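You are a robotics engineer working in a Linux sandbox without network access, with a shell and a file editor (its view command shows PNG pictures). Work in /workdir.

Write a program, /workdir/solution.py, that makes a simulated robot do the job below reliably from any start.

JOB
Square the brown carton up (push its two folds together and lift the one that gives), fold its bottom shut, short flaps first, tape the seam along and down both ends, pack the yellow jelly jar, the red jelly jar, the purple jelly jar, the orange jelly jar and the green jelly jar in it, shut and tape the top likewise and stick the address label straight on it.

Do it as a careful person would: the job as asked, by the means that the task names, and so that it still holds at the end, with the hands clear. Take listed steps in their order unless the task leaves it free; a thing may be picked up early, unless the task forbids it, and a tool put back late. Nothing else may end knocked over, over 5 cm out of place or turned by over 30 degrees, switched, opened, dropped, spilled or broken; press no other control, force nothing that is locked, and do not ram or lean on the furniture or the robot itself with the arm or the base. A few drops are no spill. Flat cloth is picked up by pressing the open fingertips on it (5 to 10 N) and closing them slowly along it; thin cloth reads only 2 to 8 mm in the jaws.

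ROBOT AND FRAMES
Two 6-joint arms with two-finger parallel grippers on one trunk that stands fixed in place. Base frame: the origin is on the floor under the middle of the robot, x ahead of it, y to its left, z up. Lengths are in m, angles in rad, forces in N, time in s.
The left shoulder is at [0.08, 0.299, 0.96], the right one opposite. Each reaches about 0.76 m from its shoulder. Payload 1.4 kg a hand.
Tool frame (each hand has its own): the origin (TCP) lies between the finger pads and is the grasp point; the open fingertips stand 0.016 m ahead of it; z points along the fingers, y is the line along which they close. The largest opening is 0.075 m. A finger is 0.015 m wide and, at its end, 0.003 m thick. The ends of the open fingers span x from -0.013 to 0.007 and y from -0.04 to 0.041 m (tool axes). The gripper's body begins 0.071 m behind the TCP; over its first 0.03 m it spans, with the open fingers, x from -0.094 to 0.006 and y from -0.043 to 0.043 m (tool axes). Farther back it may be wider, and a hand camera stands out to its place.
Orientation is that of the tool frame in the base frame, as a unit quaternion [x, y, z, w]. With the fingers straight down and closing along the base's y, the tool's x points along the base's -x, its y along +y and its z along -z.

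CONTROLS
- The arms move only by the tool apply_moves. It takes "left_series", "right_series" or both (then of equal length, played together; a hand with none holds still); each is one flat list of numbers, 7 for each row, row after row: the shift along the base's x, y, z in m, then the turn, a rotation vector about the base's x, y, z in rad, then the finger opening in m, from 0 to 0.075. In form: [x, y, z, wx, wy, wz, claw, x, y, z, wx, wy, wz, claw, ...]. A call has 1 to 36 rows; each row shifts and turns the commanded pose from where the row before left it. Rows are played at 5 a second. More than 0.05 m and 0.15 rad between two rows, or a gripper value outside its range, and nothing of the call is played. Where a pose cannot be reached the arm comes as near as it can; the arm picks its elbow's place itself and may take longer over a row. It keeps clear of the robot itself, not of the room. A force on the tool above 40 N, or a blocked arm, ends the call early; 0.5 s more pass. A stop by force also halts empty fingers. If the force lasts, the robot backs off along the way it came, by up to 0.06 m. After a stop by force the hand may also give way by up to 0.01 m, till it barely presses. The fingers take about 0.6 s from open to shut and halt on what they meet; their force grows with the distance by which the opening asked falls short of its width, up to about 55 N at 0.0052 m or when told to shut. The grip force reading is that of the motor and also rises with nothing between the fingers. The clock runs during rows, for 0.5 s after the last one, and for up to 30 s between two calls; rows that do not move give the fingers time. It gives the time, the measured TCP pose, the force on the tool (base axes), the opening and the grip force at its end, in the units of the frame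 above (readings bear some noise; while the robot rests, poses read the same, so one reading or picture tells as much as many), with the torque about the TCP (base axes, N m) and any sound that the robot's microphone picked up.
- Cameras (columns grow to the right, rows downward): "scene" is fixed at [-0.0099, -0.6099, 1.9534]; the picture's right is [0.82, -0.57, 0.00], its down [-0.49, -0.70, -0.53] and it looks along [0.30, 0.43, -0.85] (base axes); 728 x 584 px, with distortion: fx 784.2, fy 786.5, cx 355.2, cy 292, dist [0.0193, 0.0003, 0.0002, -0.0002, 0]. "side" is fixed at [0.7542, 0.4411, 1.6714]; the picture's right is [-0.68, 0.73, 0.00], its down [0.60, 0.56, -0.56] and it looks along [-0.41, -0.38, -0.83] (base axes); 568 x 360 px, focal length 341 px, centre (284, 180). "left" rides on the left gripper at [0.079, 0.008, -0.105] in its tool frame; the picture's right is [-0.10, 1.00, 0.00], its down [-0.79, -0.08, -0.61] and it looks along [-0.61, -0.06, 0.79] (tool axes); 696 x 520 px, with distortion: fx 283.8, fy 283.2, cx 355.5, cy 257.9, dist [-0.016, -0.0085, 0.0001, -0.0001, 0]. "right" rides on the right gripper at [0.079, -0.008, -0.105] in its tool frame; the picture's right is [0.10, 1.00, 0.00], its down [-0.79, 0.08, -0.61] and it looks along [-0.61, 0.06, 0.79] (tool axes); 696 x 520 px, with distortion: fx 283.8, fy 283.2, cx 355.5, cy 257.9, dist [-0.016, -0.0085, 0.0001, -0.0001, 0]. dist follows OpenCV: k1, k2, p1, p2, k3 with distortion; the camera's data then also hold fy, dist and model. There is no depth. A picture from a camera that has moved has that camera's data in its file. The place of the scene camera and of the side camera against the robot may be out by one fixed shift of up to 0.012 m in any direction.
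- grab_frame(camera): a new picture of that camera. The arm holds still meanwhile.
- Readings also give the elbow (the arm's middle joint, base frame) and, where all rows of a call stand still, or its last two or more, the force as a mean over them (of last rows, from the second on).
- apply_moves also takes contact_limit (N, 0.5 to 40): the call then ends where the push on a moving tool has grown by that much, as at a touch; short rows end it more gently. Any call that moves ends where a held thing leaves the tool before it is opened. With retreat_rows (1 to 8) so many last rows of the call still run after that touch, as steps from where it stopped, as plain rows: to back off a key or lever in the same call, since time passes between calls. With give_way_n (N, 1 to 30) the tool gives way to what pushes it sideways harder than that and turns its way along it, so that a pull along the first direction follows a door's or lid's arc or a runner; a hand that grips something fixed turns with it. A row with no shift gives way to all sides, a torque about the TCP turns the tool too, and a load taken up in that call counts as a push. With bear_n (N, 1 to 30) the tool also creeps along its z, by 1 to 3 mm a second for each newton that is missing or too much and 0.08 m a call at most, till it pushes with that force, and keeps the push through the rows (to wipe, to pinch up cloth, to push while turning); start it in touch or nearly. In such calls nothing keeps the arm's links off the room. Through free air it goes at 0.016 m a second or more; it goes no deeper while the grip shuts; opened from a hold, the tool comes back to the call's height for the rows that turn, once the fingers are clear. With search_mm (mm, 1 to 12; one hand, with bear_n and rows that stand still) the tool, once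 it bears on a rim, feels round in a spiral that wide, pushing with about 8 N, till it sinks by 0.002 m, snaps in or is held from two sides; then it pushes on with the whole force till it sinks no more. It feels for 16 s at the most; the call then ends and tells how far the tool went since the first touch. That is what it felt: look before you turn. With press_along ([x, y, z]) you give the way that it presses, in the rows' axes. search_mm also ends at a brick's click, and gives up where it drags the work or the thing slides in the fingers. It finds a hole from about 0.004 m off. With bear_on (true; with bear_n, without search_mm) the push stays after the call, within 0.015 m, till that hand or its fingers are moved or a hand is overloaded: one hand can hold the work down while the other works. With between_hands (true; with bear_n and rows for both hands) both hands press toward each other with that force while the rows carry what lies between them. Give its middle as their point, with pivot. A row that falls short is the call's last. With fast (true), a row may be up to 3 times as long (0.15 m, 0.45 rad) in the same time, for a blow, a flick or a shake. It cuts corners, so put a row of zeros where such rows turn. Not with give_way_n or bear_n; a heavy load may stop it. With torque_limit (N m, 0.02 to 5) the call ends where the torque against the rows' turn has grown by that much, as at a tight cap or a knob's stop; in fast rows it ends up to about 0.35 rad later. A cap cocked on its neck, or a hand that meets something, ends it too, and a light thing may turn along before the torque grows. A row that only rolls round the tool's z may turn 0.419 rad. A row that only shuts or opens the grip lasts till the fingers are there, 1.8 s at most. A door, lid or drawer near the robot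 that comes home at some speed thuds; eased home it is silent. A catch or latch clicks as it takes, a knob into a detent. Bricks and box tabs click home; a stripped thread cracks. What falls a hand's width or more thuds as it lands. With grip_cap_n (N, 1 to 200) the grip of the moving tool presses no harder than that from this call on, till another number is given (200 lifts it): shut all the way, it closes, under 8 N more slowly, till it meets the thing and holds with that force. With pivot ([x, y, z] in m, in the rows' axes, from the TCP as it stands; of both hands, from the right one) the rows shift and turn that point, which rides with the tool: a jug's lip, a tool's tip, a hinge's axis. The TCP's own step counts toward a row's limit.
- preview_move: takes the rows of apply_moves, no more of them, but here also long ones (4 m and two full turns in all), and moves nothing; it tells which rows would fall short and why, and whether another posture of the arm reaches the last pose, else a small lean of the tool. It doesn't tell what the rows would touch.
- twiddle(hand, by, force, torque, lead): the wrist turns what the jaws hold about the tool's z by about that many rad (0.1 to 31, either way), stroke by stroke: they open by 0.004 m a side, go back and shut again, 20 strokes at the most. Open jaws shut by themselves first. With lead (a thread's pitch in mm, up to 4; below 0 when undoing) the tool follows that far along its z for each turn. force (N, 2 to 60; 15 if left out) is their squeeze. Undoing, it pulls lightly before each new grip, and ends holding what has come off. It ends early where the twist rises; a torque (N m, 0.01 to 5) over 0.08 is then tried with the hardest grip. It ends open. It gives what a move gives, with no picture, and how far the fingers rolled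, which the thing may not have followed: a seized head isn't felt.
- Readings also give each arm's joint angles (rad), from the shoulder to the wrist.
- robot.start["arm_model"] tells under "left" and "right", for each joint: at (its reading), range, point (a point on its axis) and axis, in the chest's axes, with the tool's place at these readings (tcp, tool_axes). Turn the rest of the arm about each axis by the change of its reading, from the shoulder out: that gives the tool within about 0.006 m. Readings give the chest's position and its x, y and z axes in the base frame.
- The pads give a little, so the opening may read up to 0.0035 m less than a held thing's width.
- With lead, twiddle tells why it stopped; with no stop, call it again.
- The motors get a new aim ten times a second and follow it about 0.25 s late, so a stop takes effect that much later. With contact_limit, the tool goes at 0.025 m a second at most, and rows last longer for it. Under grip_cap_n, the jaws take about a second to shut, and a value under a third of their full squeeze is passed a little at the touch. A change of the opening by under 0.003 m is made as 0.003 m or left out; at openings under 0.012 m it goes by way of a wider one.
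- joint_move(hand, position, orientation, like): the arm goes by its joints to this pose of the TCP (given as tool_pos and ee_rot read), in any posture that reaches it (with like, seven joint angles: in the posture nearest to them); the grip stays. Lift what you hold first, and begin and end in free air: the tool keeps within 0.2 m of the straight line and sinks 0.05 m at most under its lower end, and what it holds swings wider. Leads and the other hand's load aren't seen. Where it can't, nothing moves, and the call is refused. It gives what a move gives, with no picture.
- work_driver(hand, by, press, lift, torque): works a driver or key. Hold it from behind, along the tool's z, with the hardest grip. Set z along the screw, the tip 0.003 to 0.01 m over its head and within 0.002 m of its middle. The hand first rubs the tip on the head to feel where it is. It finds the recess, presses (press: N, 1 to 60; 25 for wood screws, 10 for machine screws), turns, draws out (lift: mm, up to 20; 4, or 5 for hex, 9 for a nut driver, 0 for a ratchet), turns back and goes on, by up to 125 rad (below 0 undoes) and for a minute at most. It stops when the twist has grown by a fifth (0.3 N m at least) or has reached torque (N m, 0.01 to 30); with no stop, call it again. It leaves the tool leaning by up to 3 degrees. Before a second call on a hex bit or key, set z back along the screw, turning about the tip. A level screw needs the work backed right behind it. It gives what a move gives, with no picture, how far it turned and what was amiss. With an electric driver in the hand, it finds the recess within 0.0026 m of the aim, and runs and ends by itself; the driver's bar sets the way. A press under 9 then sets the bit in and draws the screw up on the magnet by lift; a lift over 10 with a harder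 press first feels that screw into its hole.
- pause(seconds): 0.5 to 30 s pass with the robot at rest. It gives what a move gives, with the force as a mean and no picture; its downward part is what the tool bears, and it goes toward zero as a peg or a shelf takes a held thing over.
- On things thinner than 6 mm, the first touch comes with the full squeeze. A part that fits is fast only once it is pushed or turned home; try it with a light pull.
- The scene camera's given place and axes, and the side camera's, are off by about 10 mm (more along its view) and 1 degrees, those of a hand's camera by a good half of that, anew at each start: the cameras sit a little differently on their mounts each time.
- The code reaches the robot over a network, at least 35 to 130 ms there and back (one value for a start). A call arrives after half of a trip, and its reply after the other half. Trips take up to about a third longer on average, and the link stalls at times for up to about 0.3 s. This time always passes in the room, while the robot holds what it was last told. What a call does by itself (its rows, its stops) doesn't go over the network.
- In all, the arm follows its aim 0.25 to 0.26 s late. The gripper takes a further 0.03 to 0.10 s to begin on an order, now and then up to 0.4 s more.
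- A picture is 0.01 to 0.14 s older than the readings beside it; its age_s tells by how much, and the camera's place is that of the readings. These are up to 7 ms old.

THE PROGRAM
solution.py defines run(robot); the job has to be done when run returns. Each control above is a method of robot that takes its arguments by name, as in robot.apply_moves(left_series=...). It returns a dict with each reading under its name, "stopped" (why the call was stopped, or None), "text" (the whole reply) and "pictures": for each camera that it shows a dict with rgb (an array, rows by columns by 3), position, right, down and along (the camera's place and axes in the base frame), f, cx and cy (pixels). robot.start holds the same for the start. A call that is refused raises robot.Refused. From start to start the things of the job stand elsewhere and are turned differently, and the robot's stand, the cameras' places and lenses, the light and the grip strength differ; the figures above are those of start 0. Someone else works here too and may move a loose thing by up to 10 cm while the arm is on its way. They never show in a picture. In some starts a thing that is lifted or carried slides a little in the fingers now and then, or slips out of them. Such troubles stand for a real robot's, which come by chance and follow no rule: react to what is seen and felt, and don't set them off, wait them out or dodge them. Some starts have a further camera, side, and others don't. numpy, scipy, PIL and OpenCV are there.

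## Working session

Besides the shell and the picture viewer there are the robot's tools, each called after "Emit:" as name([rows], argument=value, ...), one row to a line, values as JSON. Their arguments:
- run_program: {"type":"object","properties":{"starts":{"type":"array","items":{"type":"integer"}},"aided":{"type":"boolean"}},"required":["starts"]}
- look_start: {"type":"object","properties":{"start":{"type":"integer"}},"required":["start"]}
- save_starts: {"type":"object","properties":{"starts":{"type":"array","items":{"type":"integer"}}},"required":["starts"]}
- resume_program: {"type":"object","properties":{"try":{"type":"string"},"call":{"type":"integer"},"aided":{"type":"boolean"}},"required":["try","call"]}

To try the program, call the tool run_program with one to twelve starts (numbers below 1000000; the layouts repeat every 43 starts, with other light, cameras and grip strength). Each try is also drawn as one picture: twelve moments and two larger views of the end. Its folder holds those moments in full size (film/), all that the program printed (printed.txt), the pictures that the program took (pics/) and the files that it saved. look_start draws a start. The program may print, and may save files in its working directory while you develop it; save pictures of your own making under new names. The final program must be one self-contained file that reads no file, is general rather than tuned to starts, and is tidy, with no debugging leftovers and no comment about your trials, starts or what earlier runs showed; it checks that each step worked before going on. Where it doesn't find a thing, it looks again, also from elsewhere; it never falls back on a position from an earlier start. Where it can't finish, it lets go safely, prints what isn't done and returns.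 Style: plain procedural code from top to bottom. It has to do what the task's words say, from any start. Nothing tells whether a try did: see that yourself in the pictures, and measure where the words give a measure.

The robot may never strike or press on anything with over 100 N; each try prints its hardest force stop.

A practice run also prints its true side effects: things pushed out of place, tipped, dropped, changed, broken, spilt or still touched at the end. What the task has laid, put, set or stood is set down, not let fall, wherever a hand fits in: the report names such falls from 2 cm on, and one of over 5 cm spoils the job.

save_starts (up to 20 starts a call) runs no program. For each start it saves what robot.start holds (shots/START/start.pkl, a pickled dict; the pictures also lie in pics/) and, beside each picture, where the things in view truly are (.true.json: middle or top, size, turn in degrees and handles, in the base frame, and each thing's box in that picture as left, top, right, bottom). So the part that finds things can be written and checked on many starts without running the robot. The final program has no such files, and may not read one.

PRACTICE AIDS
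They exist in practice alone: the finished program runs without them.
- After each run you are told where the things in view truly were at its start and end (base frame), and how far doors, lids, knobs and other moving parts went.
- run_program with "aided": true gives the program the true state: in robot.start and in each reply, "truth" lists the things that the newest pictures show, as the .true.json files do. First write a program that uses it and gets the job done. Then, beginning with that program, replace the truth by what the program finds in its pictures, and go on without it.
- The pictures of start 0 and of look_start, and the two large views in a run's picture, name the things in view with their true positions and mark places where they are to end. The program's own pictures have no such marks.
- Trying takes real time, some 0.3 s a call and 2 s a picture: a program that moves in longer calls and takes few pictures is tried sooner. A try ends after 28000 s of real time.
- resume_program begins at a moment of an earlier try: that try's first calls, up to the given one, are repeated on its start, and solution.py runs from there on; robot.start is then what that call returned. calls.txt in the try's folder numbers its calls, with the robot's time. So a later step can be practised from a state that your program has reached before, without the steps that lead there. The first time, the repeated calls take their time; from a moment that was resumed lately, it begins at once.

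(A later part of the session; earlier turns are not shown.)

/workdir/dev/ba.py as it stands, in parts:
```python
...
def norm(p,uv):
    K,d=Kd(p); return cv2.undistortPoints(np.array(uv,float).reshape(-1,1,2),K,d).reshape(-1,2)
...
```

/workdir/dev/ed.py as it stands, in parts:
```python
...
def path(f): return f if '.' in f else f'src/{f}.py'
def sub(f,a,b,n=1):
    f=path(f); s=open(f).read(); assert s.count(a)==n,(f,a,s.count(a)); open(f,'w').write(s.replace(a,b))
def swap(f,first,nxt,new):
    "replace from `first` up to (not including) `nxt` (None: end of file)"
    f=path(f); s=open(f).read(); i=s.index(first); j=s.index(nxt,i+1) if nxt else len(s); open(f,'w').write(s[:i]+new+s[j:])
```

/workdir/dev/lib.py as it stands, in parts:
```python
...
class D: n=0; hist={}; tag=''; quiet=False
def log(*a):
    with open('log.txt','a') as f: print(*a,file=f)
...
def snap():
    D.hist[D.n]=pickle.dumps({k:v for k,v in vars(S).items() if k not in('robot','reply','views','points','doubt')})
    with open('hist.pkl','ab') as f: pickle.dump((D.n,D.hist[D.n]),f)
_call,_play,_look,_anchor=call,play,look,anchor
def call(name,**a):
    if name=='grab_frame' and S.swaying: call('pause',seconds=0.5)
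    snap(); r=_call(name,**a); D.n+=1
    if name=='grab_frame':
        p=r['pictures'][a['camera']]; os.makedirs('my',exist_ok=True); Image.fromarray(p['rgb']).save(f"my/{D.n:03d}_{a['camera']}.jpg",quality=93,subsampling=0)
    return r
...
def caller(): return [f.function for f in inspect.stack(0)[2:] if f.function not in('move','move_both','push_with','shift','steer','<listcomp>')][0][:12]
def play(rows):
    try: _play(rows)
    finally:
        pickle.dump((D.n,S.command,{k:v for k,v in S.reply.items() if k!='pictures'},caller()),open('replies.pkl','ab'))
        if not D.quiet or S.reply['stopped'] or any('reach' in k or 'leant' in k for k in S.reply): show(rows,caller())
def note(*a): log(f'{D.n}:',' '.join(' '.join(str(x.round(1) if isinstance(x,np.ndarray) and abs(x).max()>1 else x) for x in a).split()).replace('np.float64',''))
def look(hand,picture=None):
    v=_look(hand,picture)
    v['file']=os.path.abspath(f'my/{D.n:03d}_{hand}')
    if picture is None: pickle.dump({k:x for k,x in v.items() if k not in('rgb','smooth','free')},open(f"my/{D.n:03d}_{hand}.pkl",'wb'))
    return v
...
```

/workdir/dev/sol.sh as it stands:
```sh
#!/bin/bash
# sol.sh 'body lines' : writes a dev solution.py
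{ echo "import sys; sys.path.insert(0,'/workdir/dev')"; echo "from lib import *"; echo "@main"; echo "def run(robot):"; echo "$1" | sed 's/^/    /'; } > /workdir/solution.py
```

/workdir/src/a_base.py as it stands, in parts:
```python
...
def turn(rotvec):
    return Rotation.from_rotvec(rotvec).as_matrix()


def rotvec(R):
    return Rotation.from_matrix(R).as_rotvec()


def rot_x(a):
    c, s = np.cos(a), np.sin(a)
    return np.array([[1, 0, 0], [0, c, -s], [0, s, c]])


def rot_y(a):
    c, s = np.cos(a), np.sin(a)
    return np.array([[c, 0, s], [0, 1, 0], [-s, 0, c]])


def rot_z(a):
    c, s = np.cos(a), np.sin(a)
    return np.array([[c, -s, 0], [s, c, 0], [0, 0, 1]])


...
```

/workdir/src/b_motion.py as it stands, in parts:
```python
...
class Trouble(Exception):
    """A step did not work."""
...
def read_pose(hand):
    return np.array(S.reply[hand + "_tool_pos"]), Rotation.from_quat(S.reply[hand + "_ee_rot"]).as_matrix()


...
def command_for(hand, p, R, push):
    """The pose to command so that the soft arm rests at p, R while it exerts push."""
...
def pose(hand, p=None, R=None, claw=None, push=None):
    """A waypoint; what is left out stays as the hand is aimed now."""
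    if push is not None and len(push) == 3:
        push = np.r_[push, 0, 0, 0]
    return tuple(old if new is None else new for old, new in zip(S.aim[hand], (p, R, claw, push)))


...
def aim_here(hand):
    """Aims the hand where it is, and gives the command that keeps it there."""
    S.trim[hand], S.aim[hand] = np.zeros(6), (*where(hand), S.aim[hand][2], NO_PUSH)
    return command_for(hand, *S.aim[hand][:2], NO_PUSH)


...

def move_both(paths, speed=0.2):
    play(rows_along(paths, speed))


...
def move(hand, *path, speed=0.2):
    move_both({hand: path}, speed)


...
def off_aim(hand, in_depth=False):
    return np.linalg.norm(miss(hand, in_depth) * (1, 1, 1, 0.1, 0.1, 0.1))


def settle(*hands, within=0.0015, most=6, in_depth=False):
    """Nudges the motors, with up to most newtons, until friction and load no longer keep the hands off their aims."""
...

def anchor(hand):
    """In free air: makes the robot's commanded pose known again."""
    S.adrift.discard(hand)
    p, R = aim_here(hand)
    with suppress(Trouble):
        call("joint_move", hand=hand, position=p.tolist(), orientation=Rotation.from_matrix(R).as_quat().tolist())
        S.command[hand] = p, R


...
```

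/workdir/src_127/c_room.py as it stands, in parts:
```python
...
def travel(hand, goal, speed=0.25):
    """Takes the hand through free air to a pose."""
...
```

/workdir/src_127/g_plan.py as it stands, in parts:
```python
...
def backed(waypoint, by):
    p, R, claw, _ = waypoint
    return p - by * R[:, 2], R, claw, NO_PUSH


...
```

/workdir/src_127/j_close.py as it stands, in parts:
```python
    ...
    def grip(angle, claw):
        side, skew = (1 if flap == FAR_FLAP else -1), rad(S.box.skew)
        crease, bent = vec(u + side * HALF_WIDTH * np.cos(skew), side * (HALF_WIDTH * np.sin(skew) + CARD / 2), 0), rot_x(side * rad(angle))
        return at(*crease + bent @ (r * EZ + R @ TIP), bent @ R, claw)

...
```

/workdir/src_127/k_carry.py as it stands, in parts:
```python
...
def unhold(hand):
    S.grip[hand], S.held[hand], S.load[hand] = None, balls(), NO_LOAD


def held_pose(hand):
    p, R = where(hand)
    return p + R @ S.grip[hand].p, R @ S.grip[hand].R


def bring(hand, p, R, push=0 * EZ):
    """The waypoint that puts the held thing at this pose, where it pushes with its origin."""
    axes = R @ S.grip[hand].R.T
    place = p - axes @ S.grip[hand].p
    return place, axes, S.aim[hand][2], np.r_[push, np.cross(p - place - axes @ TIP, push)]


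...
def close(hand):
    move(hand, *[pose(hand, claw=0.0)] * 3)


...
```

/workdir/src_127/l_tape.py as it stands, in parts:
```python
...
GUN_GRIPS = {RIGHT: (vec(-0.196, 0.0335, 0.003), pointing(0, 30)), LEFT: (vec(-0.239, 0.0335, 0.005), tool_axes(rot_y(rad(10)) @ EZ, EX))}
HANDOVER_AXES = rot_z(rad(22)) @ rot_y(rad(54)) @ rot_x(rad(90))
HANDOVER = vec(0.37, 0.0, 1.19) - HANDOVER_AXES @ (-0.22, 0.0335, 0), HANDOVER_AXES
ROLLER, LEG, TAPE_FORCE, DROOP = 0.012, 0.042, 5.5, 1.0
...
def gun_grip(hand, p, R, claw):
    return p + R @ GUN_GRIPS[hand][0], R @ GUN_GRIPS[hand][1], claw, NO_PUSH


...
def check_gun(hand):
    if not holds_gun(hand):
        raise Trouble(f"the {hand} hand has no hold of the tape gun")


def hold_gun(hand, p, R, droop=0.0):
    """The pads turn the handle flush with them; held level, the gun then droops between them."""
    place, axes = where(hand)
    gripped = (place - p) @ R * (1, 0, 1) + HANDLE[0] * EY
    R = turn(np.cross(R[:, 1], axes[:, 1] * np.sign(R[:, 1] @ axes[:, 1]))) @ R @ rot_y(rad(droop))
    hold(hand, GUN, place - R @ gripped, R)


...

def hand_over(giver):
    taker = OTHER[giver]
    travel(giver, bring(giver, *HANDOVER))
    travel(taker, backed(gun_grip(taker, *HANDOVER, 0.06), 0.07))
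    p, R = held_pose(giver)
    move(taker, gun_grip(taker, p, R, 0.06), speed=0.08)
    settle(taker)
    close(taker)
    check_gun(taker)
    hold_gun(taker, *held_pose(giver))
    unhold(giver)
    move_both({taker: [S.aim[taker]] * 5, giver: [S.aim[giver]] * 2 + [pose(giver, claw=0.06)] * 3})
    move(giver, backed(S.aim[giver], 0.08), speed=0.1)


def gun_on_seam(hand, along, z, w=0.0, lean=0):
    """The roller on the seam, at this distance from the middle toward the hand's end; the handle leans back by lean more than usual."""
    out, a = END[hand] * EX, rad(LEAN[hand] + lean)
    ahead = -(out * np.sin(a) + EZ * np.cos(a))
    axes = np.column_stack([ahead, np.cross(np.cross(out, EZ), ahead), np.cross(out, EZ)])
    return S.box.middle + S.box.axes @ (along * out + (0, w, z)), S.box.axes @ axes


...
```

```bash
cd /workdir; cat src/j_close.py; cat dev/ed.py
```

```text
# ---------------------------------------------------------------- folding the flaps shut

LEFT_FLAP, RIGHT_FLAP, NEAR_FLAP, FAR_FLAP = range(4)
CREASE_MOMENT, FLAP_REST = (0.31, 0.31, 0.46, 0.46), 50
ACROSS_FLAT, ACROSS_WIDE = pointing(90, 33, 90), pointing(90, 25)
NEAR_TOUCH = 0.06, 0.0, pointing(75, 35, 90)
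NEAR_CORNER, STRADDLE, ROOF_FORCE, WEDGED = 0.036, -0.028, 16, 87.5


def at(u, w, z, R, claw=0.0, push=(0, 0, 0)):
    return on(S.box, (u, w, z), R, claw, push)


def on_flap(flap, angle, r, along, R, claw=0.0, press=0.0, off=0.0):
    """Fingertips on the outside of a flap that stands at this angle, r from its crease; of open jaws, the outer one."""
    out, a, R = (-EX, EX, -EY, EY)[flap], rad(angle), R(angle) if callable(R) else R
    crease = out * HALF_LENGTH - CARD * EZ + along * EY if flap < NEAR_FLAP else out * HALF_WIDTH + along * EX
    face, lies = out * np.cos(a) + EZ * np.sin(a), EZ * np.cos(a) - out * np.sin(a)
    inward = -R[:, 1] * np.sign(R[:, 1] @ out) * claw / 2
    return at(*crease + r * lies + (0.005 + off) * face + inward, R, claw, -press * face)


def endwise(angle):
    """The right hand's axes on its flap: flatter than the flap's normal, so that the soft wrist gives way toward the flap's edge."""
    return pointing(188, np.interp(angle, (15, 100), (82, 55)))


def set_flap(flap, angle):
    expect(flaps=np.where(np.arange(4) == flap, angle, S.box.flaps))


def braced(hand, path):
    """The hand's path, and one on which the other hand stays and takes up its level push."""
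    p, R, claw, push = S.aim[OTHER[hand]]
    if not busy(OTHER[hand]):
        return {hand: path}
    against = [np.r_[w[3][:2], 0, np.cross(w[0] - p, w[3][:3]) * EZ * holds_flap(OTHER[hand])] for w in path]
    return {hand: path, OTHER[hand]: [(p, R, claw, push * (0, 0, 1, 1, 1, 0) - a) for a in against]}


def fold(hand, flap, *touch, end=90, hold=0, halfway=None):
    """The fingertips follow a flap round its crease; they may then press it down to hold the carton."""
    start = S.box.flaps[flap]
    moment, ramp = (CREASE_MOMENT[flap], 15) if start < 10 else (0.85 * CREASE_MOMENT[flap], 35)
    move(hand, on_flap(flap, start, *touch, off=0.012), on_flap(flap, start, *touch, off=-0.002), speed=0.06)
    angles = np.linspace(start, end, 9)[1:]
    way = [on_flap(flap, a, *touch, press=moment / touch[0] * np.clip((a - start) / ramp, 0, 1)) for a in angles]
    for k in (0, 2, 4, 6):
        if halfway and k == 4:
            halfway()
        move_both(braced(hand, way[k:k + 2]), speed=0.04)
        if np.linalg.norm(where(hand)[0] - S.aim[hand][0]) > 0.035:
            raise Trouble("a flap did not fold")
        S.bent[flap] = max(S.bent[flap], angles[k + 1])
    if hold:
        push_with(hand, -hold * EZ)
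        settle(hand, within=0.004, most=4)
    note("fold", flap, tip_in(S.box, hand) * 1000, tsum())
    set_flap(flap, end)
    if hold and not -0.006 < tip_in(S.box, hand)[2] < 0.014:
        raise Trouble("a long flap does not lie level under the fingers")


def unfold(hand, flap, *touch):
    """Lets the flap spring up, and stops clear of it."""
    S.trim[hand] = np.zeros(6)
    move(hand, on_flap(flap, FLAP_REST, *touch, off=0.015), speed=0.06)
    set_flap(flap, FLAP_REST)


def square_up():
    """While the right hand holds the far wall, the left one pushes the left flap round till the corners are square."""
    def pusher(skew, off, press):
        a = rad(skew)
        out = vec(-np.sin(a), np.cos(a), 0)
        return on(squared, vec(-HALF_LENGTH - NEAR_CORNER * np.cos(a), HALF_WIDTH - NEAR_CORNER * np.sin(a), 0.058) + off * out, ACROSS_FLAT, 0.0, -press * out)

    skew = S.box.skew
    squared = frame(S.box.middle + S.box.axes @ (HALF_WIDTH * vec(np.cos(rad(skew)), np.sin(rad(skew)) - 1, 0)), S.box.axes)
    travel(LEFT, pusher(skew, 0.04, 0))
    move(LEFT, pusher(skew, 0.006, 0), pusher((skew + 85) / 2, 0.006, 2), pusher(85, 0.006, 2), speed=0.05)
    expect(x=squared.middle[0], y=squared.middle[1], skew=90)


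def pinch_flap(hand, flap, u, r, R, outward=0):
    """Takes a long flap between the jaws, r from its crease, and holds it as it stands or some degrees farther out."""
    def grip(angle, claw):
        side, skew = (1 if flap == FAR_FLAP else -1), rad(S.box.skew)
        crease, bent = vec(u + side * HALF_WIDTH * np.cos(skew), side * (HALF_WIDTH * np.sin(skew) + CARD / 2), 0), rot_x(side * rad(angle))
        return at(*crease + bent @ (r * EZ + R @ TIP), bent @ R, claw)

    for _ in range(3):
        angle = S.box.flaps[flap] - outward
        travel(hand, backed(grip(angle, 0.04), 0.05))
        move(hand, grip(angle, 0.04), speed=0.08)
        settle(hand, within=0.003)
        close(hand)
        if holds_flap(hand):
            return
        let_go_of_flap(hand)
        see_carton(0.01, 4, 3, 6)
    raise Trouble("a flap was missed")


def let_go_of_flap(hand):
    ease(hand)
    move(hand, *[pose(hand, claw=0.02)] * 3)
    shift(hand, -0.07 * S.aim[hand][1][:, 2], speed=0.08)


def hold_far_flap(to_bend):
    """To be bent, the flap is taken by its right end, so flat that the hand rolls past the near flap."""
    by_end = 0.091 if S.box.under < 45 else 0.1, 0.052, pointing(180, 70)
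    if not holds_flap(RIGHT):
        pinch_flap(RIGHT, FAR_FLAP, *(by_end if to_bend else (0.025, FLAP - 0.017, pointing(180, 40))))


def draw_into_place():
    """If the standing carton is off the working place, the right hand draws it there by the far flap."""
    bent = S.box.flaps[FAR_FLAP] > 20
    for _ in range(2):
        goal, yaw = working_place(S.box.skew)
        if np.linalg.norm((goal - S.box.middle)[:2]) < 0.014 and abs(yaw - S.box.yaw) < 4.5:
            break
        note("draw")
        hold_far_flap(bent)
        (p, R), Q = where(RIGHT), rot_z(rad(yaw - S.box.yaw))
        move(RIGHT, pose(RIGHT, goal + Q @ (p - S.box.middle * (1, 1, 0)), Q @ R), speed=0.04)
        settle(RIGHT, within=0.003, most=4)
        expect(x=goal[0], y=goal[1], yaw=yaw)
        if bent:
            let_go_of_flap(RIGHT)
        see_carton(0.008, 3, 2, 4)


def bend_left_flap():
    """The right hand holds the far flap meanwhile."""
    fold(LEFT, LEFT_FLAP, 0.06, HALF_WIDTH - NEAR_CORNER, ACROSS_FLAT, end=100)
    unfold(LEFT, LEFT_FLAP, 0.055, 0.02, ACROSS_FLAT)
    shift(LEFT, 0.05 * EZ)
    see_carton(0.008, 3, 2, (8, 3, 3, 3))


def hold_near_flap():
    pinch_flap(LEFT, NEAR_FLAP, -0.05, 0.066, pointing(90, 4, -90), 5)


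def change_holding_hand():
    hold_near_flap()
    let_go_of_flap(RIGHT)
    see_carton(0.005, 2, 2, (5, 3, 3, 3))


def fold_right_flap():
    """The left hand holds the near flap meanwhile. The flap wedges the corners square; the right hand ends keeping it level."""
    touch = 0.062, NEAR_CORNER - HALF_WIDTH, endwise
    travel(RIGHT, on_flap(RIGHT_FLAP, S.box.flaps[RIGHT_FLAP], *touch, off=0.025))
    fold(RIGHT, RIGHT_FLAP, *touch, end=100)
    middle = S.box.middle + S.box.axes[:, 0] * HALF_WIDTH * (np.cos(rad(WEDGED)) - np.cos(rad(S.box.skew)))
    expect(x=middle[0], y=middle[1], skew=WEDGED)
    touch = 0.04, 0.005, pointing(188, 68)
    unfold(RIGHT, RIGHT_FLAP, *touch)
    fold(RIGHT, RIGHT_FLAP, *touch, end=88)
    push_with(RIGHT, -5.5 * EZ)
    settle(RIGHT, within=0.002, most=3, in_depth=True)
    note("kept", tip_in(S.box, RIGHT) * 1000, force(RIGHT), terr(S.box), tsum())


def straddling():
    """The left hand with one short flap under each finger."""
    return at(0, STRADDLE, -0.005, ACROSS_WIDE, WIDE, (0, 0, -4.5))


def straddle_short_flaps():
    """The left hand folds its flap and slides on till it holds the right one too."""
    let_go_of_flap(LEFT)
    touch = 0.065, STRADDLE, rot_y(-rad(10)) @ ACROSS_WIDE, WIDE
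    travel(LEFT, on_flap(LEFT_FLAP, FLAP_REST, *touch, off=0.025))
    see_carton(0.005, 2, 1, (6, 4, 2, 2))
    fold(LEFT, LEFT_FLAP, *touch, end=92)
    for _ in range(3):
        move_both(braced(LEFT, [at(0, STRADDLE, 0.005, touch[2], WIDE, (1, 0, -3.2))]), speed=0.02)
        settle(LEFT, within=0.002, most=2)
        see_carton(0.006, 2, 0, 2)
        note("slid", tip_in(S.box, LEFT) * 1000, tip_in(S.box, RIGHT) * 1000, terr(S.box), tsum())
        if tip_in(S.box, LEFT)[0] > -0.005:
            break
    move_both(braced(LEFT, [straddling()]), speed=0.02)
    settle(LEFT, within=0.002, most=2)
    ease(RIGHT)
    move(RIGHT, at(0.11, 0, 0.02, pointing(188, 68)), at(0.15, 0.02, 0.06, pointing(180, 68), 0.04), speed=0.07)
    expect(flaps=[98, 98, *S.box.flaps[2:]])
    see_carton(0.005, 2, 0, 2)
    note("straddle", tip_in(S.box, LEFT) * 1000, terr(S.box), tsum())


def press_short_flaps():
    """They lie under the bent far flap already; the left hand comes down on them from above."""
    travel(LEFT, at(0, STRADDLE - 0.02, 0.06, ACROSS_WIDE, WIDE))
    move(LEFT, at(0, STRADDLE, 0.01, ACROSS_WIDE, WIDE), straddling(), speed=0.04)
    expect(flaps=[98, 98, *S.box.flaps[2:]])


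def turn_far_flap(angle):
    """The right hand, which grips the far flap, bends it about its crease."""
    (p, R), crease, u = where(RIGHT), S.box.middle + HALF_WIDTH * S.box.axes[:, 1], S.box.axes[:, 0]
    push, by = S.aim[RIGHT][3] * (1, 1, 0, 0, 0, 1) + np.r_[-2 * EZ, 0.35 * u], angle - S.box.flaps[FAR_FLAP]
    for a in np.linspace(0, rad(by), 2 + int(abs(by) / 22))[1:]:
        move(RIGHT, (crease + turn(u * a) @ (p - crease), turn(u * a) @ R, 0.0, push), speed=0.04)
        if not holds_flap(RIGHT) or np.linalg.norm(miss(RIGHT)[:3]) > 0.018:
            raise Trouble("the far flap is jammed")
    S.bent[FAR_FLAP] = max(S.bent[FAR_FLAP], angle)
    set_flap(FAR_FLAP, angle)


def fold_near_flap(halfway=None):
    travel(LEFT, on_flap(NEAR_FLAP, S.box.flaps[NEAR_FLAP], *NEAR_TOUCH, off=0.025))
    fold(LEFT, NEAR_FLAP, *NEAR_TOUCH, hold=15, halfway=halfway)


def bend_long_flaps():
    """The far flap keeps the short ones down till the near one is over them, and then makes way for it."""
    hold_far_flap(True)
    move(LEFT, straddling(), speed=0.02)
    settle(LEFT, within=0.002, most=3)
    turn_far_flap(47 if S.bent[FAR_FLAP] and S.attempt % 2 else 56)
    ease(LEFT)
    move(LEFT, *[at(0, STRADDLE - w, z, ACROSS_WIDE, WIDE) for w, z in ((0, 0.01), (0.02, 0.05), (0.04, 0.1))], speed=0.06)
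    fold_near_flap(lambda: turn_far_flap(42))
    let_go_of_flap(RIGHT)
    expect(flaps=[90, 90, 90, 27])
    see_carton(0.005, 2, 0, (0, 0, 3, 6))


def shut_far_flap():
    touch = 0.058, 0.07, pointing(205, 50)
    travel(RIGHT, on_flap(FAR_FLAP, S.box.flaps[FAR_FLAP], *touch, off=0.025))
    fold(RIGHT, FAR_FLAP, *touch, hold=14)


def shut_near_flap():
    """The left hand ends holding both long flaps down near the left end, and the right one lets go."""
    touch = 0.056, -0.065, pointing(90, 8, -90), 0.036
    travel(LEFT, on_flap(NEAR_FLAP, S.box.flaps[NEAR_FLAP], *touch, off=0.025))
    see_carton(0.005, 2, 0, (0, 0, 6, 3))
    fold(LEFT, NEAR_FLAP, *touch, hold=ROOF_FORCE)
    if busy(RIGHT):
        ease(RIGHT)
        shift(RIGHT, S.box.axes @ (0.04, 0.02, 0.06), speed=0.06)
    see_carton(0.005, 2)
import os; os.chdir('/workdir')
def path(f): return f if '.' in f else f'src/{f}.py'
def sub(f,a,b,n=1):
    f=path(f); s=open(f).read(); assert s.count(a)==n,(f,a,s.count(a)); open(f,'w').write(s.replace(a,b))
def swap(f,first,nxt,new):
    "replace from `first` up to (not including) `nxt` (None: end of file)"
    f=path(f); s=open(f).read(); i=s.index(first); j=s.index(nxt,i+1) if nxt else len(s); open(f,'w').write(s[:i]+new+s[j:])
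```

```bash
cd /workdir; python3 - <<'E'
import sys; sys.path.insert(0,'dev')
from ed import *
swap('b_motion','def play(rows):','def move_both','''def command_anew(hand, p, R):
    """In free air: makes this the robot's commanded pose, whatever that was; tells if it could."""
    with suppress(Trouble):
        call("joint_move", hand=hand, position=p.tolist(), orientation=Rotation.from_matrix(R).as_quat().tolist())
        S.command[hand] = p, R
        return True
    return False


def only_sagged(stopped, last_row):
    """After a move the robot may take the sag under a carried thing for a blocked arm, and let it sink; then it is lifted again."""
    for hand in HANDS:
        if S.grip[hand] and f"row {last_row} ({hand} hand): the arm was blocked;" in stopped and off_aim(hand) < 0.07:
            note("sagged", hand, off_aim(hand))
            S.adrift.add(OTHER[hand])
            S.command[OTHER[hand]] = read_pose(OTHER[hand])
            return command_anew(hand, *S.command[hand])
    return False


def play(rows):
    for first in range(0, len(next(iter(rows.values()))), 36):
        series, commands = {}, {}
        for h in rows:
            commands[h], numbers = [S.command[h]], []
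            for p, R, claw, push in rows[h][first:first + 36]:
                (p0, R0), (p1, R1) = commands[h][-1], command_for(h, p, R, push)
                share = 1 / max(1, np.linalg.norm(p1 - p0) / 0.049, np.linalg.norm(rotvec(R1 @ R0.T)) / 0.148)
                shift, spin = share * (p1 - p0), share * rotvec(R1 @ R0.T)
                commands[h].append((p0 + shift, turn(spin) @ R0))
                numbers += [*shift, *spin, np.clip(claw, 0, WIDE)]
            series[h + "_series"] = [float(v) for v in numbers]
        stopped = call("apply_moves", **series)["stopped"]
        for h in rows:
            S.command[h], S.aim[h] = commands[h][-1], rows[h][:first + 36][-1]
            if any(key.startswith(h + " hand out of reach") for key in S.reply):
                S.adrift.add(h)
                stopped = stopped or (off_aim(h) > 0.025 and "out of reach")
        if stopped and not only_sagged(stopped, len(numbers) // 7):
            for h in HANDS:
                S.adrift.add(h)
                S.command[h] = aim_here(h)
            raise Trouble(f"a move was stopped ({stopped})")


''')
swap('b_motion','def anchor(hand):','def look(','')
sub('c_room','''        anchor(hand)
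''','''        S.adrift.discard(hand)
        command_anew(hand, *aim_here(hand))
''')
sub('l_tape','''HANDOVER_AXES = rot_z(rad(22)) @ rot_y(rad(54)) @ rot_x(rad(90))
HANDOVER = vec(0.37, 0.0, 1.19)''','''HANDOVER_AXES = rot_z(rad(46)) @ rot_y(rad(20)) @ rot_x(rad(89))
HANDOVER = vec(0.32, 0.14, 1.182)''')
swap('l_tape','def hand_over(giver):','def gun_on_seam','''def hand_over(giver):
    taker, (p, R) = OTHER[giver], HANDOVER
    travel(giver, bring(giver, p - 0.015 * EZ, R))
    move(giver, bring(giver, p, R))
    check_gun(giver)
    travel(taker, backed(gun_grip(taker, p, R, 0.06), 0.07))
    move(taker, gun_grip(taker, *held_pose(giver), 0.06), speed=0.08)
    settle(taker)
    close(taker)
    check_gun(taker)
    hold_gun(taker, *held_pose(giver))
    unhold(giver)
    let_go = pose(giver, claw=0.06)
    move_both({taker: [S.aim[taker]] * 6 + [pose(taker, S.aim[taker][0] + 0.012 * EZ)],
               giver: [S.aim[giver]] * 2 + [let_go] * 3 + [backed(let_go, 0.08)]}, speed=0.1)
    check_gun(taker)


''')
sub('dev/lib.py',"_call,_play,_look,_anchor=call,play,look,anchor","_call,_play,_look=call,play,look")
sub('dev/lib.py',"""    snap(); r=_call(name,**a); D.n+=1
""","""    snap(); r=_call(name,**a); D.n+=1
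    if r.get('stopped'): log(f'#{D.n}',name,str(r['stopped'])[:150])
""")
E
grep -n "anchor" src/*.py dev/*.py | head; cat src/n_jars.py src/o_label.py
```

```text
# ---------------------------------------------------------------- the jars

# For each hand, the places in the carton that it can fill: u, w, and the hand's heading and tilt there.
SLOTS = {LEFT: [(-0.075, -0.014, 0, -12), (0.075, -0.014, 180, -12), (0.0, -0.016, 0, -6)],
         RIGHT: [(0.039, 0.042, -100, -12), (-0.039, 0.042, -90, -12), (0.0, -0.042, 75, -12)]}
PACKING_TILT, FLOOR, TIGHT = -12, 2 * CARD, -0.5


def jar_grip(p, heading, tilt, claw=0.07):
    """From above the fingers hold the lid; from the side they reach farther round the jar."""
    R, height, short = pointing(heading, tilt), np.interp(tilt, (20, 60), (0.057, 0.047)), np.interp(tilt, (15, 45), (0.008, 0))
    return p + height * EZ - short * R[:, 2] + 0.003 * R[:, 0], R, claw, NO_PUSH


def jar_heading(hand, name, p, tilt, packing=False):
    """The hand's heading for a jar that stands at p, and how well it fits, now or when the carton stands ready for packing."""
    outward = np.degrees(np.arctan2(*(p - ARM_BASE[hand])[1::-1]))
    boxes = thing_boxes(name) + (upright(WORKING_PLACES[0]).boxes if packing and S.box.stance == LYING else S.box.boxes)
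    return choose([outward + a * s for a in (0, 20, 40, 60, 75, 90, 100, 108) for s in (1, -1)],
                  lambda heading: spare(hand, [jar_grip(p, heading, tilt)], boxes, back=0.05), 0.7)


def holds_jar(hand):
    return holds(hand, 0.04, 0.053)


def check_jar(hand):
    if not holds_jar(hand):
        raise Trouble(f"the {hand} hand has no hold of the jar")


def take_jar(hand, name, tilt):
    def grip_on(jar):
        heading, fit = jar_heading(hand, name, jar.p, tilt)
        if fit < TIGHT:
            raise Trouble(f"the {name} jar cannot be gripped")
        return jar_grip(jar.p, heading, tilt)

    goal = approach(hand, name, grip_on, 0.07)
    move(hand, backed(goal, 0.03), speed=0.1)
    settle(hand, within=0.003)
    move(hand, goal, speed=0.06)
    settle(hand)
    close(hand)
    check_jar(hand)
    (place, R), p, axes = where(hand), S.things[name].p, goal[1] @ pointing(0, tilt).T
    hold(hand, name, p + axes[:, 1] * (axes[:, 1] @ (place - p)), axes)
    move(hand, *[bring(hand, held_pose(hand)[0] + z * EZ, axes) for z in (0.02, 0.06, 0.1)], speed=0.12)
    check_jar(hand)


def carry_jar(hand, p, R):
    travel(hand, bring(hand, p, R))
    check_jar(hand)


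def stand_jar(hand, spot):
    """Sets the jar down on the table."""
    tilt = np.degrees(np.arctan2(S.grip[hand].R[2, 0], -S.grip[hand].R[2, 2]))
    R = rot_z(rad(jar_heading(hand, S.grip[hand].name, spot, tilt)[0]))
    carry_jar(hand, spot + 0.1 * EZ, R)
    set_down(hand, spot, R, 0.07)
    move(hand, backed(S.aim[hand], 0.07), speed=0.1)


def hands_for(name):
    return sorted(HANDS, key=lambda hand: -SIDE[hand] * S.things[name].p[1])


def in_the_way(p):
    """Whether a jar there hinders opening the carton or turning it over."""
    if S.box.under > 45:
        return False
    swept = [box for skew in (2, OVERBEND) for box in lying(ground(S.box), skew).boxes]
    return (p[0] < 0.58 and -0.23 < p[1] < 0.3) or (p[0] < 0.61 and abs(p[1]) < 0.2) or room_round(p, swept) < 0.03


def room_round(p, boxes):
    return gaps(balls((*p + 0.03 * EZ, JAR_RADIUS)), boxes)[0]


def fetching(hand, name, packing=False):
    """The hand's tilt for taking the jar from where it stands, and how well it fits."""
    return choose(range(0, 60, 4), lambda tilt: jar_heading(hand, name, S.things[name].p, tilt, packing)[1], 0.7)


def parking(hand, name):
    """The hand's tilt for moving the jar, a spot for it, and how well both fit."""
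    def room(spot):
        return min(room_round(spot, thing_boxes(name) + S.box.boxes), room_round(spot, S.things[GUN].boxes) - 0.03)

    p, (tilt, fit) = S.things[name].p, fetching(hand, name)
    spots = [vec(x, y * SIDE[hand], S.table) for x in (0.37, 0.395, 0.42, 0.445, 0.47) for y in np.arange(S.reach[hand], 0.2, -0.02)]
    spots = sorted((s for s in spots if room(s) > 0.015 and not in_the_way(s)), key=lambda s: 0.1 * np.linalg.norm(s - p) - min(room(s), 0.05))
    spot, fit_there = choose(spots * int(fit > TIGHT), lambda s: min(jar_heading(hand, name, s, tilt)[1], jar_heading(hand, name, s, PACKING_TILT, True)[1]), 0.7)
    return tilt, spot, min(fit, fit_there)


def park_jar(name):
    """Stands the jar where it is out of the way and can be gripped for packing."""
    hand, fit = choose(hands_for(name), lambda h: parking(h, name)[2], 0.5)
    if fit < TIGHT:
        raise Trouble(f"the {name} jar cannot be moved")
    tilt, spot, _ = parking(hand, name)
    note("park", name, hand, tilt, spot, fit)
    take_jar(hand, name, tilt)
    stand_jar(hand, spot)
    rest(hand)


def packing_hand(name):
    """The hand that can grip the jar for packing and has a slot left, or None."""
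    for hand in hands_for(name):
        if len(S.packed[hand]) < 3 and jar_heading(hand, name, S.things[name].p, PACKING_TILT)[1] > 0.5:
            return hand
    return None


def clear_the_way():
    """Moves the jars that are in the carton's way, or would be out of reach behind it."""
    for name in sorted(JARS, key=lambda n: S.things[n].p[0]):
        if in_the_way(S.things[name].p) or all(fetching(hand, name, True)[1] < 0.5 for hand in hands_for(name)):
            park_jar(name)


def pack_jar(name):
    """Lowers the jar into the carton, over the middle at first and then into its slot."""
    def over_slot(height, inward):
        place = vec(u, w, height - WALL - CARD) - inward * unit((u, 2 * w, 0))
        return S.box.middle + S.box.axes @ place, S.box.axes @ rot_z(rad(heading))

    if name not in S.things:
        seek(name)
    if not packing_hand(name):
        park_jar(name)
    hand = packing_hand(name)
    u, w, heading, tilt = SLOTS[hand][len(S.packed[hand])]
    take_jar(hand, name, tilt)
    carry_jar(hand, *over_slot(0.2, 0.02))
    see_carton(0.005, 2)
    way = [reachable(hand, bring(hand, *over_slot(*step))) for step in ((0.2, 0.02), (0.15, 0.02), (0.11, 0.015), (0.085, 0.005), (0.05, 0.002))]
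    for stretch in (way[:2], way[2:4], way[4:]):
        move(hand, *stretch, speed=0.08)
        settle(hand, within=0.003, most=3)
        note("in", miss(hand)[:3] * 1000, herr(name, *held_pose(hand)), terr(S.box))
        if not holds_jar(hand) or np.linalg.norm(miss(hand)[:3]) > 0.012:
            raise Trouble(f"the {name} jar does not go in")
    set_down(hand, *over_slot(FLOOR, 0), 0.056)
    S.packed[hand].append(name)
    del S.things[name]
    move(hand, *[(p, R, 0.056, NO_PUSH) for p, R, _, _ in way[::-1][:-1]], speed=0.12)
    rest(hand)


# ---------------------------------------------------------------- the label

LABEL_YAW, LABEL_LANE, FAR_END, FREE_LENGTH, ASIDE = -166, -0.027, -0.057, 0.1, 0.4


def turn_for_label():
    """Pushes the near wall by its left end, so that the carton turns till the left hand can lay the label along it."""
    see_carton(0.005, 2)
    for _ in range(3):
        pivot = S.box.middle + 0.085 * S.box.axes[:, 0]
        if S.box.yaw > LABEL_YAW + 9:
            middle = pivot + rot_z(rad(LABEL_YAW - S.box.yaw)) @ (S.box.middle - pivot)
            push_carton(LEFT, vec(-0.085, -HALF_WIDTH - CARD, -0.03), EY, ACROSS_FLAT, 0.0, middle, LABEL_YAW)


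def whiteness(views, p, R):
    """How much of the label's shape looks white there."""
    return colour_layer(views, p + patch(-0.045, 0.045, -0.03, 0.03)[None] @ R.T, "white").mean()


def label_grip(label):
    """Open jaws over and under the end that stands out from the feeder."""
    def at_tilt(tilt):
        return on(frame(label.p, label.R), (0.014 - LABEL_HALF[0], 0, 0), pointing(0, tilt, -90), 0.03)

    return at_tilt(choose((62, 56, 68, 50), lambda tilt: spare(LEFT, [at_tilt(tilt)], back=0.08))[0])


def take_label():
    rest(RIGHT, aside=ASIDE)
    goal = approach(LEFT, LABEL, label_grip, 0.08)
    label = S.things[LABEL]
    move(LEFT, (goal[0] - 0.03 * label.R[:, 0], *goal[1:]), speed=0.06)
    settle(LEFT)
    move(LEFT, goal, speed=0.04)
    settle(LEFT)
    close(LEFT)
    move(LEFT, *[pose(LEFT, goal[0] + label.R @ by) for by in ((-0.01, 0, 0.015), (-0.03, 0, 0.055), (-0.05, 0, 0.115))], speed=0.035)
    hold(LEFT, LABEL, *where(LEFT))
    S.things["feeder"] = label
    travel(LEFT, laying(34, 0.05))
    if whiteness([look(camera) for camera in CAMERAS], label.p, label.R) > 0.35:
        unhold(LEFT)
        S.things[LABEL] = S.things.pop("feeder")
        raise Trouble("the label stayed on the feeder")


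def laying(slope, up=0.0):
    """The left hand, which holds the label at this slope with its far end on the carton."""
    a = rad(slope)
    return at(FAR_END + FREE_LENGTH * np.cos(a), LABEL_LANE, 0.004 + up + FREE_LENGTH * np.sin(a), pointing(180, 68, -90))


def press_label():
    """The right fingertips come down on the label's far end and wipe on to its middle."""
    R, _ = choose([pointing(h, t, r) for t in (35, 25, 45) for h in (230, 215, 245) for r in (0, 90, -90)],
                  lambda R: spare(RIGHT, [at(FAR_END + s, LABEL_LANE, z, R) for s, z in ((0.02, 0.04), (0.05, 0.006))], (), other_arm(RIGHT)))
    note("wiper", _, [(t.get("centre"), t.get("yaw"), t.get("tilt")) for t in truth(LABEL)])
    travel(RIGHT, at(FAR_END + 0.015, LABEL_LANE, 0.046, R))
    settle(RIGHT)
    move(RIGHT, wiping(0.015, 0), wiping(0.015, 6), wiping(0.05, 6), wiping(0.05, 11), speed=0.04)


def wiping(along, press):
    return at(FAR_END + along, LABEL_LANE, 0.006, S.box.axes.T @ S.aim[RIGHT][1], 0.0, (0, 0, -press))


def lay_label():
    """The left hand lays the label down from its far end; the right one holds it there while the left draws off."""
    rest(RIGHT, aside=ASIDE)
    see_carton(0.004, 1)
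    travel(LEFT, laying(34, 0.03), speed=0.1)
    settle(LEFT)
    move(LEFT, *[laying(slope) for slope in (34, 25, 15, 6)], speed=0.04)
    settle(LEFT)
    press_label()
    unhold(LEFT)
    S.label_on = True
    move(LEFT, *[pose(LEFT, claw=0.012)] * 3)
    back, place = S.box.axes[:, 0], S.aim[LEFT][0]
    move(LEFT, pose(LEFT, place + 0.035 * back), pose(LEFT, place + 0.04 * back + 0.04 * EZ), speed=0.03)
    shift(LEFT, vec(0, 0.1, 0.04))
    rest(LEFT)


def wipe_label():
    if not busy(RIGHT):
        press_label()
    move(RIGHT, wiping(0.05, 5), wiping(0.108, 5), speed=0.04)
    lift_off(RIGHT)
    rest(RIGHT)
    view = look_from(LEFT, -0.02, -0.02, 0.08, pointing(120, 25))
    see_carton(0.005, 2)
    note("label", truth(LABEL), [t.get("yaw") for t in truth("brown carton")])
    if whiteness([view], S.box.middle + S.box.axes @ (0, LABEL_LANE, CARD), S.box.axes) < 0.4:
        raise Trouble("the label is not on the carton")
```

```bash
cd /workdir; sed -i 's/in stopped and off_aim(hand) < 0.07/in stopped and off_aim(hand) < 0.08/' src/b_motion.py; dev/sol.sh "job(robot)"; timeout 500 python3 dev/dry.py | tail -5; grep -c . /tmp/dry/log.txt; grep "TROUBLE\|ALL DONE" /tmp/dry/log.txt | cut -c1-200
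```

```text
end 0 901
travel.l[r0.04 ] travel.r[r0.04 ] together.r[r0.04 ] stand_up.r[r0.10 ] fold.r[r0.04 ] close.l[O-17 B-15] let_go_of_flap.r[r0.11 ] let_go_of_flap.l[r0.10 ] close.r[r0.12 O-17 B-15] turn_far_flap.r[r0.04 ] roll.r[O-5 ] roll.l[O-5 ] lift_off.l[r0.14 ] hand_over.r[O-17 ] hand_over.l[O-17 ] set_down.r[B-14] take_jar.l[r0.13 ] pack_jar.l[r0.04 ] set_down.l[B-14] take_jar.r[r0.04 ] pack_jar.r[r0.04 ] take_label.l[B-3]
114
0: ALL DONE
```

```bash
cd /workdir; cat src/f_find.py
```

```text
# ---------------------------------------------------------------- finding the things

TABLE_LOW, TABLE_HIGH = (0.2, -0.8), (0.8, 0.72)
# hue, its tolerance, least and most saturation, least and most brightness
COLOURS = {"yellow": (48, 9, 0.5, 1.2, 0.35, 1.2), "red": (-2, 15, 0.3, 1.2, 0.15, 1.2), "purple": (-62, 48, 0.15, 1.2, 0.08, 0.75),
           "orange": (25, 8, 0.48, 1.2, 0.4, 1.2), "green": (95, 30, 0.2, 1.2, 0.15, 1.2), "brown": (37, 20, 0.14, 0.65, 0.3, 1.2),
           "white": (0, 400, -1, 0.17, 0.55, 1.2), "dark": (0, 400, -1, 1.2, -1, 0.42)}


def colour_match(rgb, name):
    hue, tolerance, pale, vivid, dim, bright = COLOURS[name]
    h, s, v = cv2.split(cv2.cvtColor(rgb / 255, cv2.COLOR_RGB2HSV))
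    margins = [(tolerance - abs((h - hue + 180) % 360 - 180)) / 4, (s - pale) / 0.1, (vivid - s) / 0.1, (v - dim) / 0.1, (bright - v) / 0.1]
    return np.clip(0.5 + np.min(margins, axis=0), 0, 1)


def colour_layer(views, points, name):
    """How many of the views that show each point give it that colour, as a share."""
    total, count = 0, 0.3
    for view in views:
        pixels, shown = project(view, points)
        total, count = total + shown * colour_match(sample(view["smooth"], pixels), name), count + shown
    return total / count


def edge_layer(views, points):
    """How much of an edge the views agree on at each point, from 0 to 1."""
    top = consensus(views, points)
    slope = np.linalg.norm([ndimage.gaussian_filter(top, (0.8, 0.8, 0), order=o) for o in ((1, 0, 0), (0, 1, 0))], axis=(0, 3))
    return ndimage.gaussian_filter(slope ** 2 / (slope ** 2 + 4), 0.8)


def weighted(points, total):
    return np.column_stack([points[:, :2], np.full(len(points), total / len(points))])


def patch(x0, x1, y0, y1):
    return grid((x0 + 0.001, y0 + 0.001), (x1, y1), 0, 0.002).reshape(-1, 3)


def ring(x, y, inner, outer):
    points = patch(-outer, outer, -outer, outer)
    distance = np.linalg.norm(points, axis=1)
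    return points[(distance >= inner) & (distance <= outer)] + (x, y, 0)


def window(near, z):
    return grid(*((TABLE_LOW, TABLE_HIGH) if near is None else (near[:2] - 0.3, near[:2] + 0.3)), z, 0.002)


# The tape gun's frame: origin in the roller's middle, x away from the handle, y toward the roll, z along the roller.
# A jar's origin is in its foot; the label's is in its middle, with x toward the feeder's back.
GUN, LABEL, JARS = "tape gun", "address label", ("yellow", "red", "purple", "orange", "green")
ROLL, HANDLE = vec(-0.102, 0.0596, 0), (vec(-0.226, 0.0335, 0), np.eye(3), vec(0.063, 0.009, 0.0145))
JAR_RADIUS, JAR_HEIGHT, LABEL_HALF = 0.025, 0.065, vec(0.057, 0.038, 0)


def kind(height, edges, boxes, layer, patterns, yaws, spread, nudges=()):
    """How a thing lies on the table, its edges and body, and the colours that it shows from above at the layer's height."""
    return SimpleNamespace(height=height, edges=edges, boxes=boxes, layer=layer, patterns=patterns, yaws=yaws, spread=spread, nudges=nudges)


FEEDER_RIM = np.vstack([patch(-0.025, 0.075, 0.042, 0.056), patch(-0.025, 0.075, -0.056, -0.042), patch(0.062, 0.078, -0.042, 0.042)])
KINDS = {name: kind(0, [circle(EZ * JAR_HEIGHT, 0.0234), circle(EZ * 0.0525, 0.0234)], drum(EZ * JAR_HEIGHT / 2, 0.024, JAR_HEIGHT / 2), 0.064,
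                    {name: [weighted(ring(0, 0, 0, 0.023), 0.8), weighted(ring(0, 0, 0.028, 0.038), -0.55)],
                     "edge": [weighted(ring(0, 0, 0.021, 0.026), 0.6), weighted(ring(0, 0, 0, 0.016), -0.6)]}, [0], (0.005, 0.005, 0.001, 0.01))
         for name in JARS}
KINDS[GUN] = kind(0.029, [circle(ROLL + s * 0.025 * EZ, r, n) for s in (-1, 1) for r, n in ((0.053, 36), (0.0366, 24))]
                  + [circle(s * 0.025 * EZ, 0.011, 12) for s in (-1, 1)] + [box_edges([HANDLE], 3)],
                  [HANDLE] + drum(ROLL, 0.053, 0.025) + drum(0 * EZ, 0.011, 0.025), 0.05,
                  {"red": [weighted(ring(*ROLL[:2], 0, 0.034), 0.5), weighted(ring(*ROLL[:2], 0.04, 0.05), -0.4),
                           weighted(patch(-0.28, -0.17, 0.024, 0.042), 0.5), weighted(patch(-0.28, -0.17, -0.001, 0.011), -0.2),
                           weighted(patch(-0.28, -0.17, 0.055, 0.067), -0.2)]}, np.arange(-60, 61, 2), (0.01, 0.01, 0.002, 3),
                  [(ROLL - rot_z(rad(a)) @ ROLL, a) for a in (-8, -4, 4, 8)])
KINDS[LABEL] = kind(0.075, [box_edges([(0 * EZ, np.eye(3), LABEL_HALF)])], [(vec(0.026, 0, -0.039), np.eye(3), vec(0.059, 0.06, 0.036))], 0.075,
                    {"white": [weighted(patch(-0.055, 0.055, -0.036, 0.036), 0.6), weighted(FEEDER_RIM, -0.3)], "dark": [weighted(FEEDER_RIM, 0.4)]},
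                    np.arange(-70, 71, 2), (0.01, 0.01, 0.002, 3), [(0.006 * d, 0) for d in (EX, -EX, EY, -EY)])


def thing(name, p, R):
    overhang = [(0 * EZ, np.eye(3), LABEL_HALF + 0.003)] * (name == LABEL)
    return SimpleNamespace(p=p, R=R, boxes=boxes_at(p, R, KINDS[name].boxes + overhang))


def thing_outline(name, p, R):
    points, ways, boxes = outline_at(p, R, KINDS[name].edges, KINDS[name].boxes)
    return points, ways, boxes + (S.box.boxes if S.box and S.box.skew > 10 else [])


def lid_bonus(views, name, p):
    """A little for a lid at this place that has the jar's colour; much below zero if it has another jar's."""
    shares = {jar: colour_layer(views, (p + ring(0, 0, 0, 0.018) + JAR_HEIGHT * EZ)[None], jar).mean() for jar in JARS}
    lead = shares.pop(name) - max(shares.values())
    return min(0.15 * lead, 1.5 * (lead + 0.1))


def find_thing(views, name, last=None):
    """The thing where it stands on the table, or None; glare may hide its colour, so its last place is tried by its edges too."""
    sort, near = KINDS[name], last and last.p
    points = window(near, S.table + sort.layer)
    layers = [colour_layer(views, points, what) if what in COLOURS else edge_layer(views, points) for what in sort.patterns]
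    vacant = gaps(np.dstack([points[..., :2], points[..., 2] * 0 + S.table + 0.03, points[..., 2] * 0]), thing_boxes(name)) > 0.004
    pattern = [np.vstack(rows) for rows in sort.patterns.values()]
    peaks = best_matches([layer * vacant * (points[..., 0] < BACK + 0.05) for layer in layers], points, pattern, sort.yaws, 5)
    if last:
        peaks = [*peaks, (*last.p[:2], yaw_of(last.R), 0.35)]

    def fit(p, yaw, rough):
        x, score = fit_edges(views, lambda v: thing_outline(name, v[:3], rot_z(rad(v[3]))), [*p[:2], S.table + sort.height, yaw], sort.spread)
        return score + 0.5 * (rough - 0.4) + (name in JARS and lid_bonus(views, name, x[:3])), x[:3], x[3], rough

    _, p, yaw, rough = best = max((fit(peak[:2], *peak[2:]) for peak in peaks), key=lambda f: f[0])
    score, p, yaw, _ = max([best] + [fit(p + rot_z(rad(yaw)) @ by, yaw + a, rough) for by, a in sort.nudges], key=lambda f: f[0])
    note(name, round(score, 2), round(rough, 2))
    return thing(name, p, rot_z(rad(yaw))) if score - 0.5 * max(rough - 0.4, 0) > 0.45 else None


def carton_outline(box):
    return *box_edges(box.boxes), box.boxes


def numbers(box):
    return vec(*box.middle[:2], box.table, box.yaw, box.skew, *box.flaps)


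def remade(box, x):
    return carton(*x[:5], x[5:], box.stance, box.under)


def fit_carton(views, box, spread):
    x, score = fit_edges(views, lambda v: carton_outline(remade(box, v)), numbers(box), spread)
    return remade(box, x), score


def find_flat_carton(views, table, table_spread):
    edges, _, boxes = carton_outline(carton(0, 0, 0, 0, 2, [0] * 4, LYING, 0))
    lines = edges[~hidden(edges, EZ, boxes)]
    pattern = [np.vstack([weighted(lines, 1), weighted(np.vstack([lines + 0.009 * c for c in CORNERS[::2]]), -1)]),
               weighted(patch(-0.185, 0.185, -0.125, 0.125), 0.6)]
    points = window(None, table + 0.009)
    layers = [edge_layer(views, points), colour_layer(views, points, "brown")]
    fits = [fit_carton(views, carton(x, y, table, yaw, 2, [0] * 4, LYING, 0), [0.01, 0.01, table_spread, 2] + [0.1] * 5)
            for x, y, yaw, _ in best_matches(layers, points, pattern, np.arange(-150, -29, 1.5), 3)]
    box, score = max(fits, key=lambda fit: fit[1])
    note("flat", round(score, 2))
    return box if score > 0.45 else None


def place_scene_camera(view):
    """Learns the fixed camera's errors from the edges of the things that the hands' cameras have found."""
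    parts = [carton_outline(S.box)] + [thing_outline(name, t.p, t.R) for name, t in S.things.items()]
    points, ways, boxes = np.vstack([p[0] for p in parts]), np.vstack([p[1] for p in parts]), [b for p in parts for b in p[2]]
    shown = ~hidden(points, view["place"], boxes)
    points, ways, middle = points[shown] - view["place"], ways[shown], S.box.middle - view["place"]

    def seen_as(x):
        """x: the camera's shift, then its turn beyond that which keeps it on the carton."""
        Q = turn(x[3:] - np.cross(middle, x[:3]) / (middle @ middle))
        return view["place"] + (points - x[:3]) @ Q, ways @ Q, [], Q

    trials = [np.r_[0, 0, 0, view["axes"] @ (a, b, 0)] for a in np.arange(-0.04, 0.041, 0.005) for b in np.arange(-0.04, 0.041, 0.005)]
    trials.sort(key=lambda x: -agreement([view], seen_as(x)[:3], 3))
    x, score = max((fit_edges([view], lambda v: seen_as(v)[:3], x, [0.02] * 6, (5, 4, 3, 3, 2, 2, 1.5, 1.2)) for x in trials[:6]), key=lambda fit: fit[1])
    S.errors[SCENE] = np.r_[x[:3], rotvec(seen_as(x)[3])]
    note("scene", round(score, 2), S.errors[SCENE])


def shrunk(view, by):
    smooth, free = (cv2.resize(a.astype(np.float32), None, fx=1 / by, fy=1 / by, interpolation=cv2.INTER_AREA) for a in (view["smooth"], view["free"]))
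    return dict(view, smooth=smooth, free=free > 0.99, f=view["f"] / by, fy=view.get("fy", view["f"]) / by,
                cx=(view["cx"] + 0.5) / by - 0.5, cy=(view["cy"] + 0.5) / by - 0.5)


def follow_carton(views, box, place, yaw, skew, flaps):
    """The carton that the pictures show near the expected one, given how far each of its measures may be off."""
    spread = vec(place, place, 0.0015 if box.stance == LYING else 0.0002, yaw, skew, *np.broadcast_to(flaps, 4)) + 1e-4
    rough = [shrunk(v, 3) if v["hand"] in HANDS else v for v in views]

    def worth(x, pictures, tolerance):
        return agreement(pictures, carton_outline(remade(box, x)), tolerance) - 0.002 * (((x - numbers(box)) / spread) ** 2).sum()

    def fit(x, pictures, scales):
        return fit_edges(pictures, lambda v: carton_outline(remade(box, v)), x, np.minimum(spread, [0.01, 0.01, 1, 3, 4, 5, 5, 5, 5]), scales)[0]

    def with_best_flaps(x, pictures):
        for k in 5 + np.flatnonzero(spread[5:] > 2):
            trials = [np.r_[x[:k], a, x[k + 1:]] for a in numbers(box)[k] + np.arange(-2.5 * spread[k], 2.5 * spread[k], 3) if -20 < a < 109]
            x = max([x] + trials, key=lambda t: worth(t, pictures, 1.5))
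        return x

    starts = numbers(box) + spread * np.random.default_rng(0).normal(size=(int(20 + 6000 * place), 9)) * vec(1, 1, 0, 1, 1, 0, 0, 0, 0)
    starts = sorted([numbers(box), *starts], key=lambda x: -worth(x, rough, 4))[:8]
    starts = sorted((fit(x, rough, (4, 3, 2, 1.5)) for x in starts), key=lambda x: -worth(x, rough, 1.5))[:3]
    fits = [fit(fit(with_best_flaps(x, rough), rough, (2, 1.5)), views, (3, 2, 1.5, 1.2)) for x in starts]
    x = max(fits, key=lambda t: worth(t, views, 1.5))
    return remade(box, x), agreement(views, carton_outline(remade(box, x)))
```

```bash
cd /workdir; rm -rf runs/128_*/pics runs/124_start0/my; cp -r src src_129
```

```text
(no output)
```

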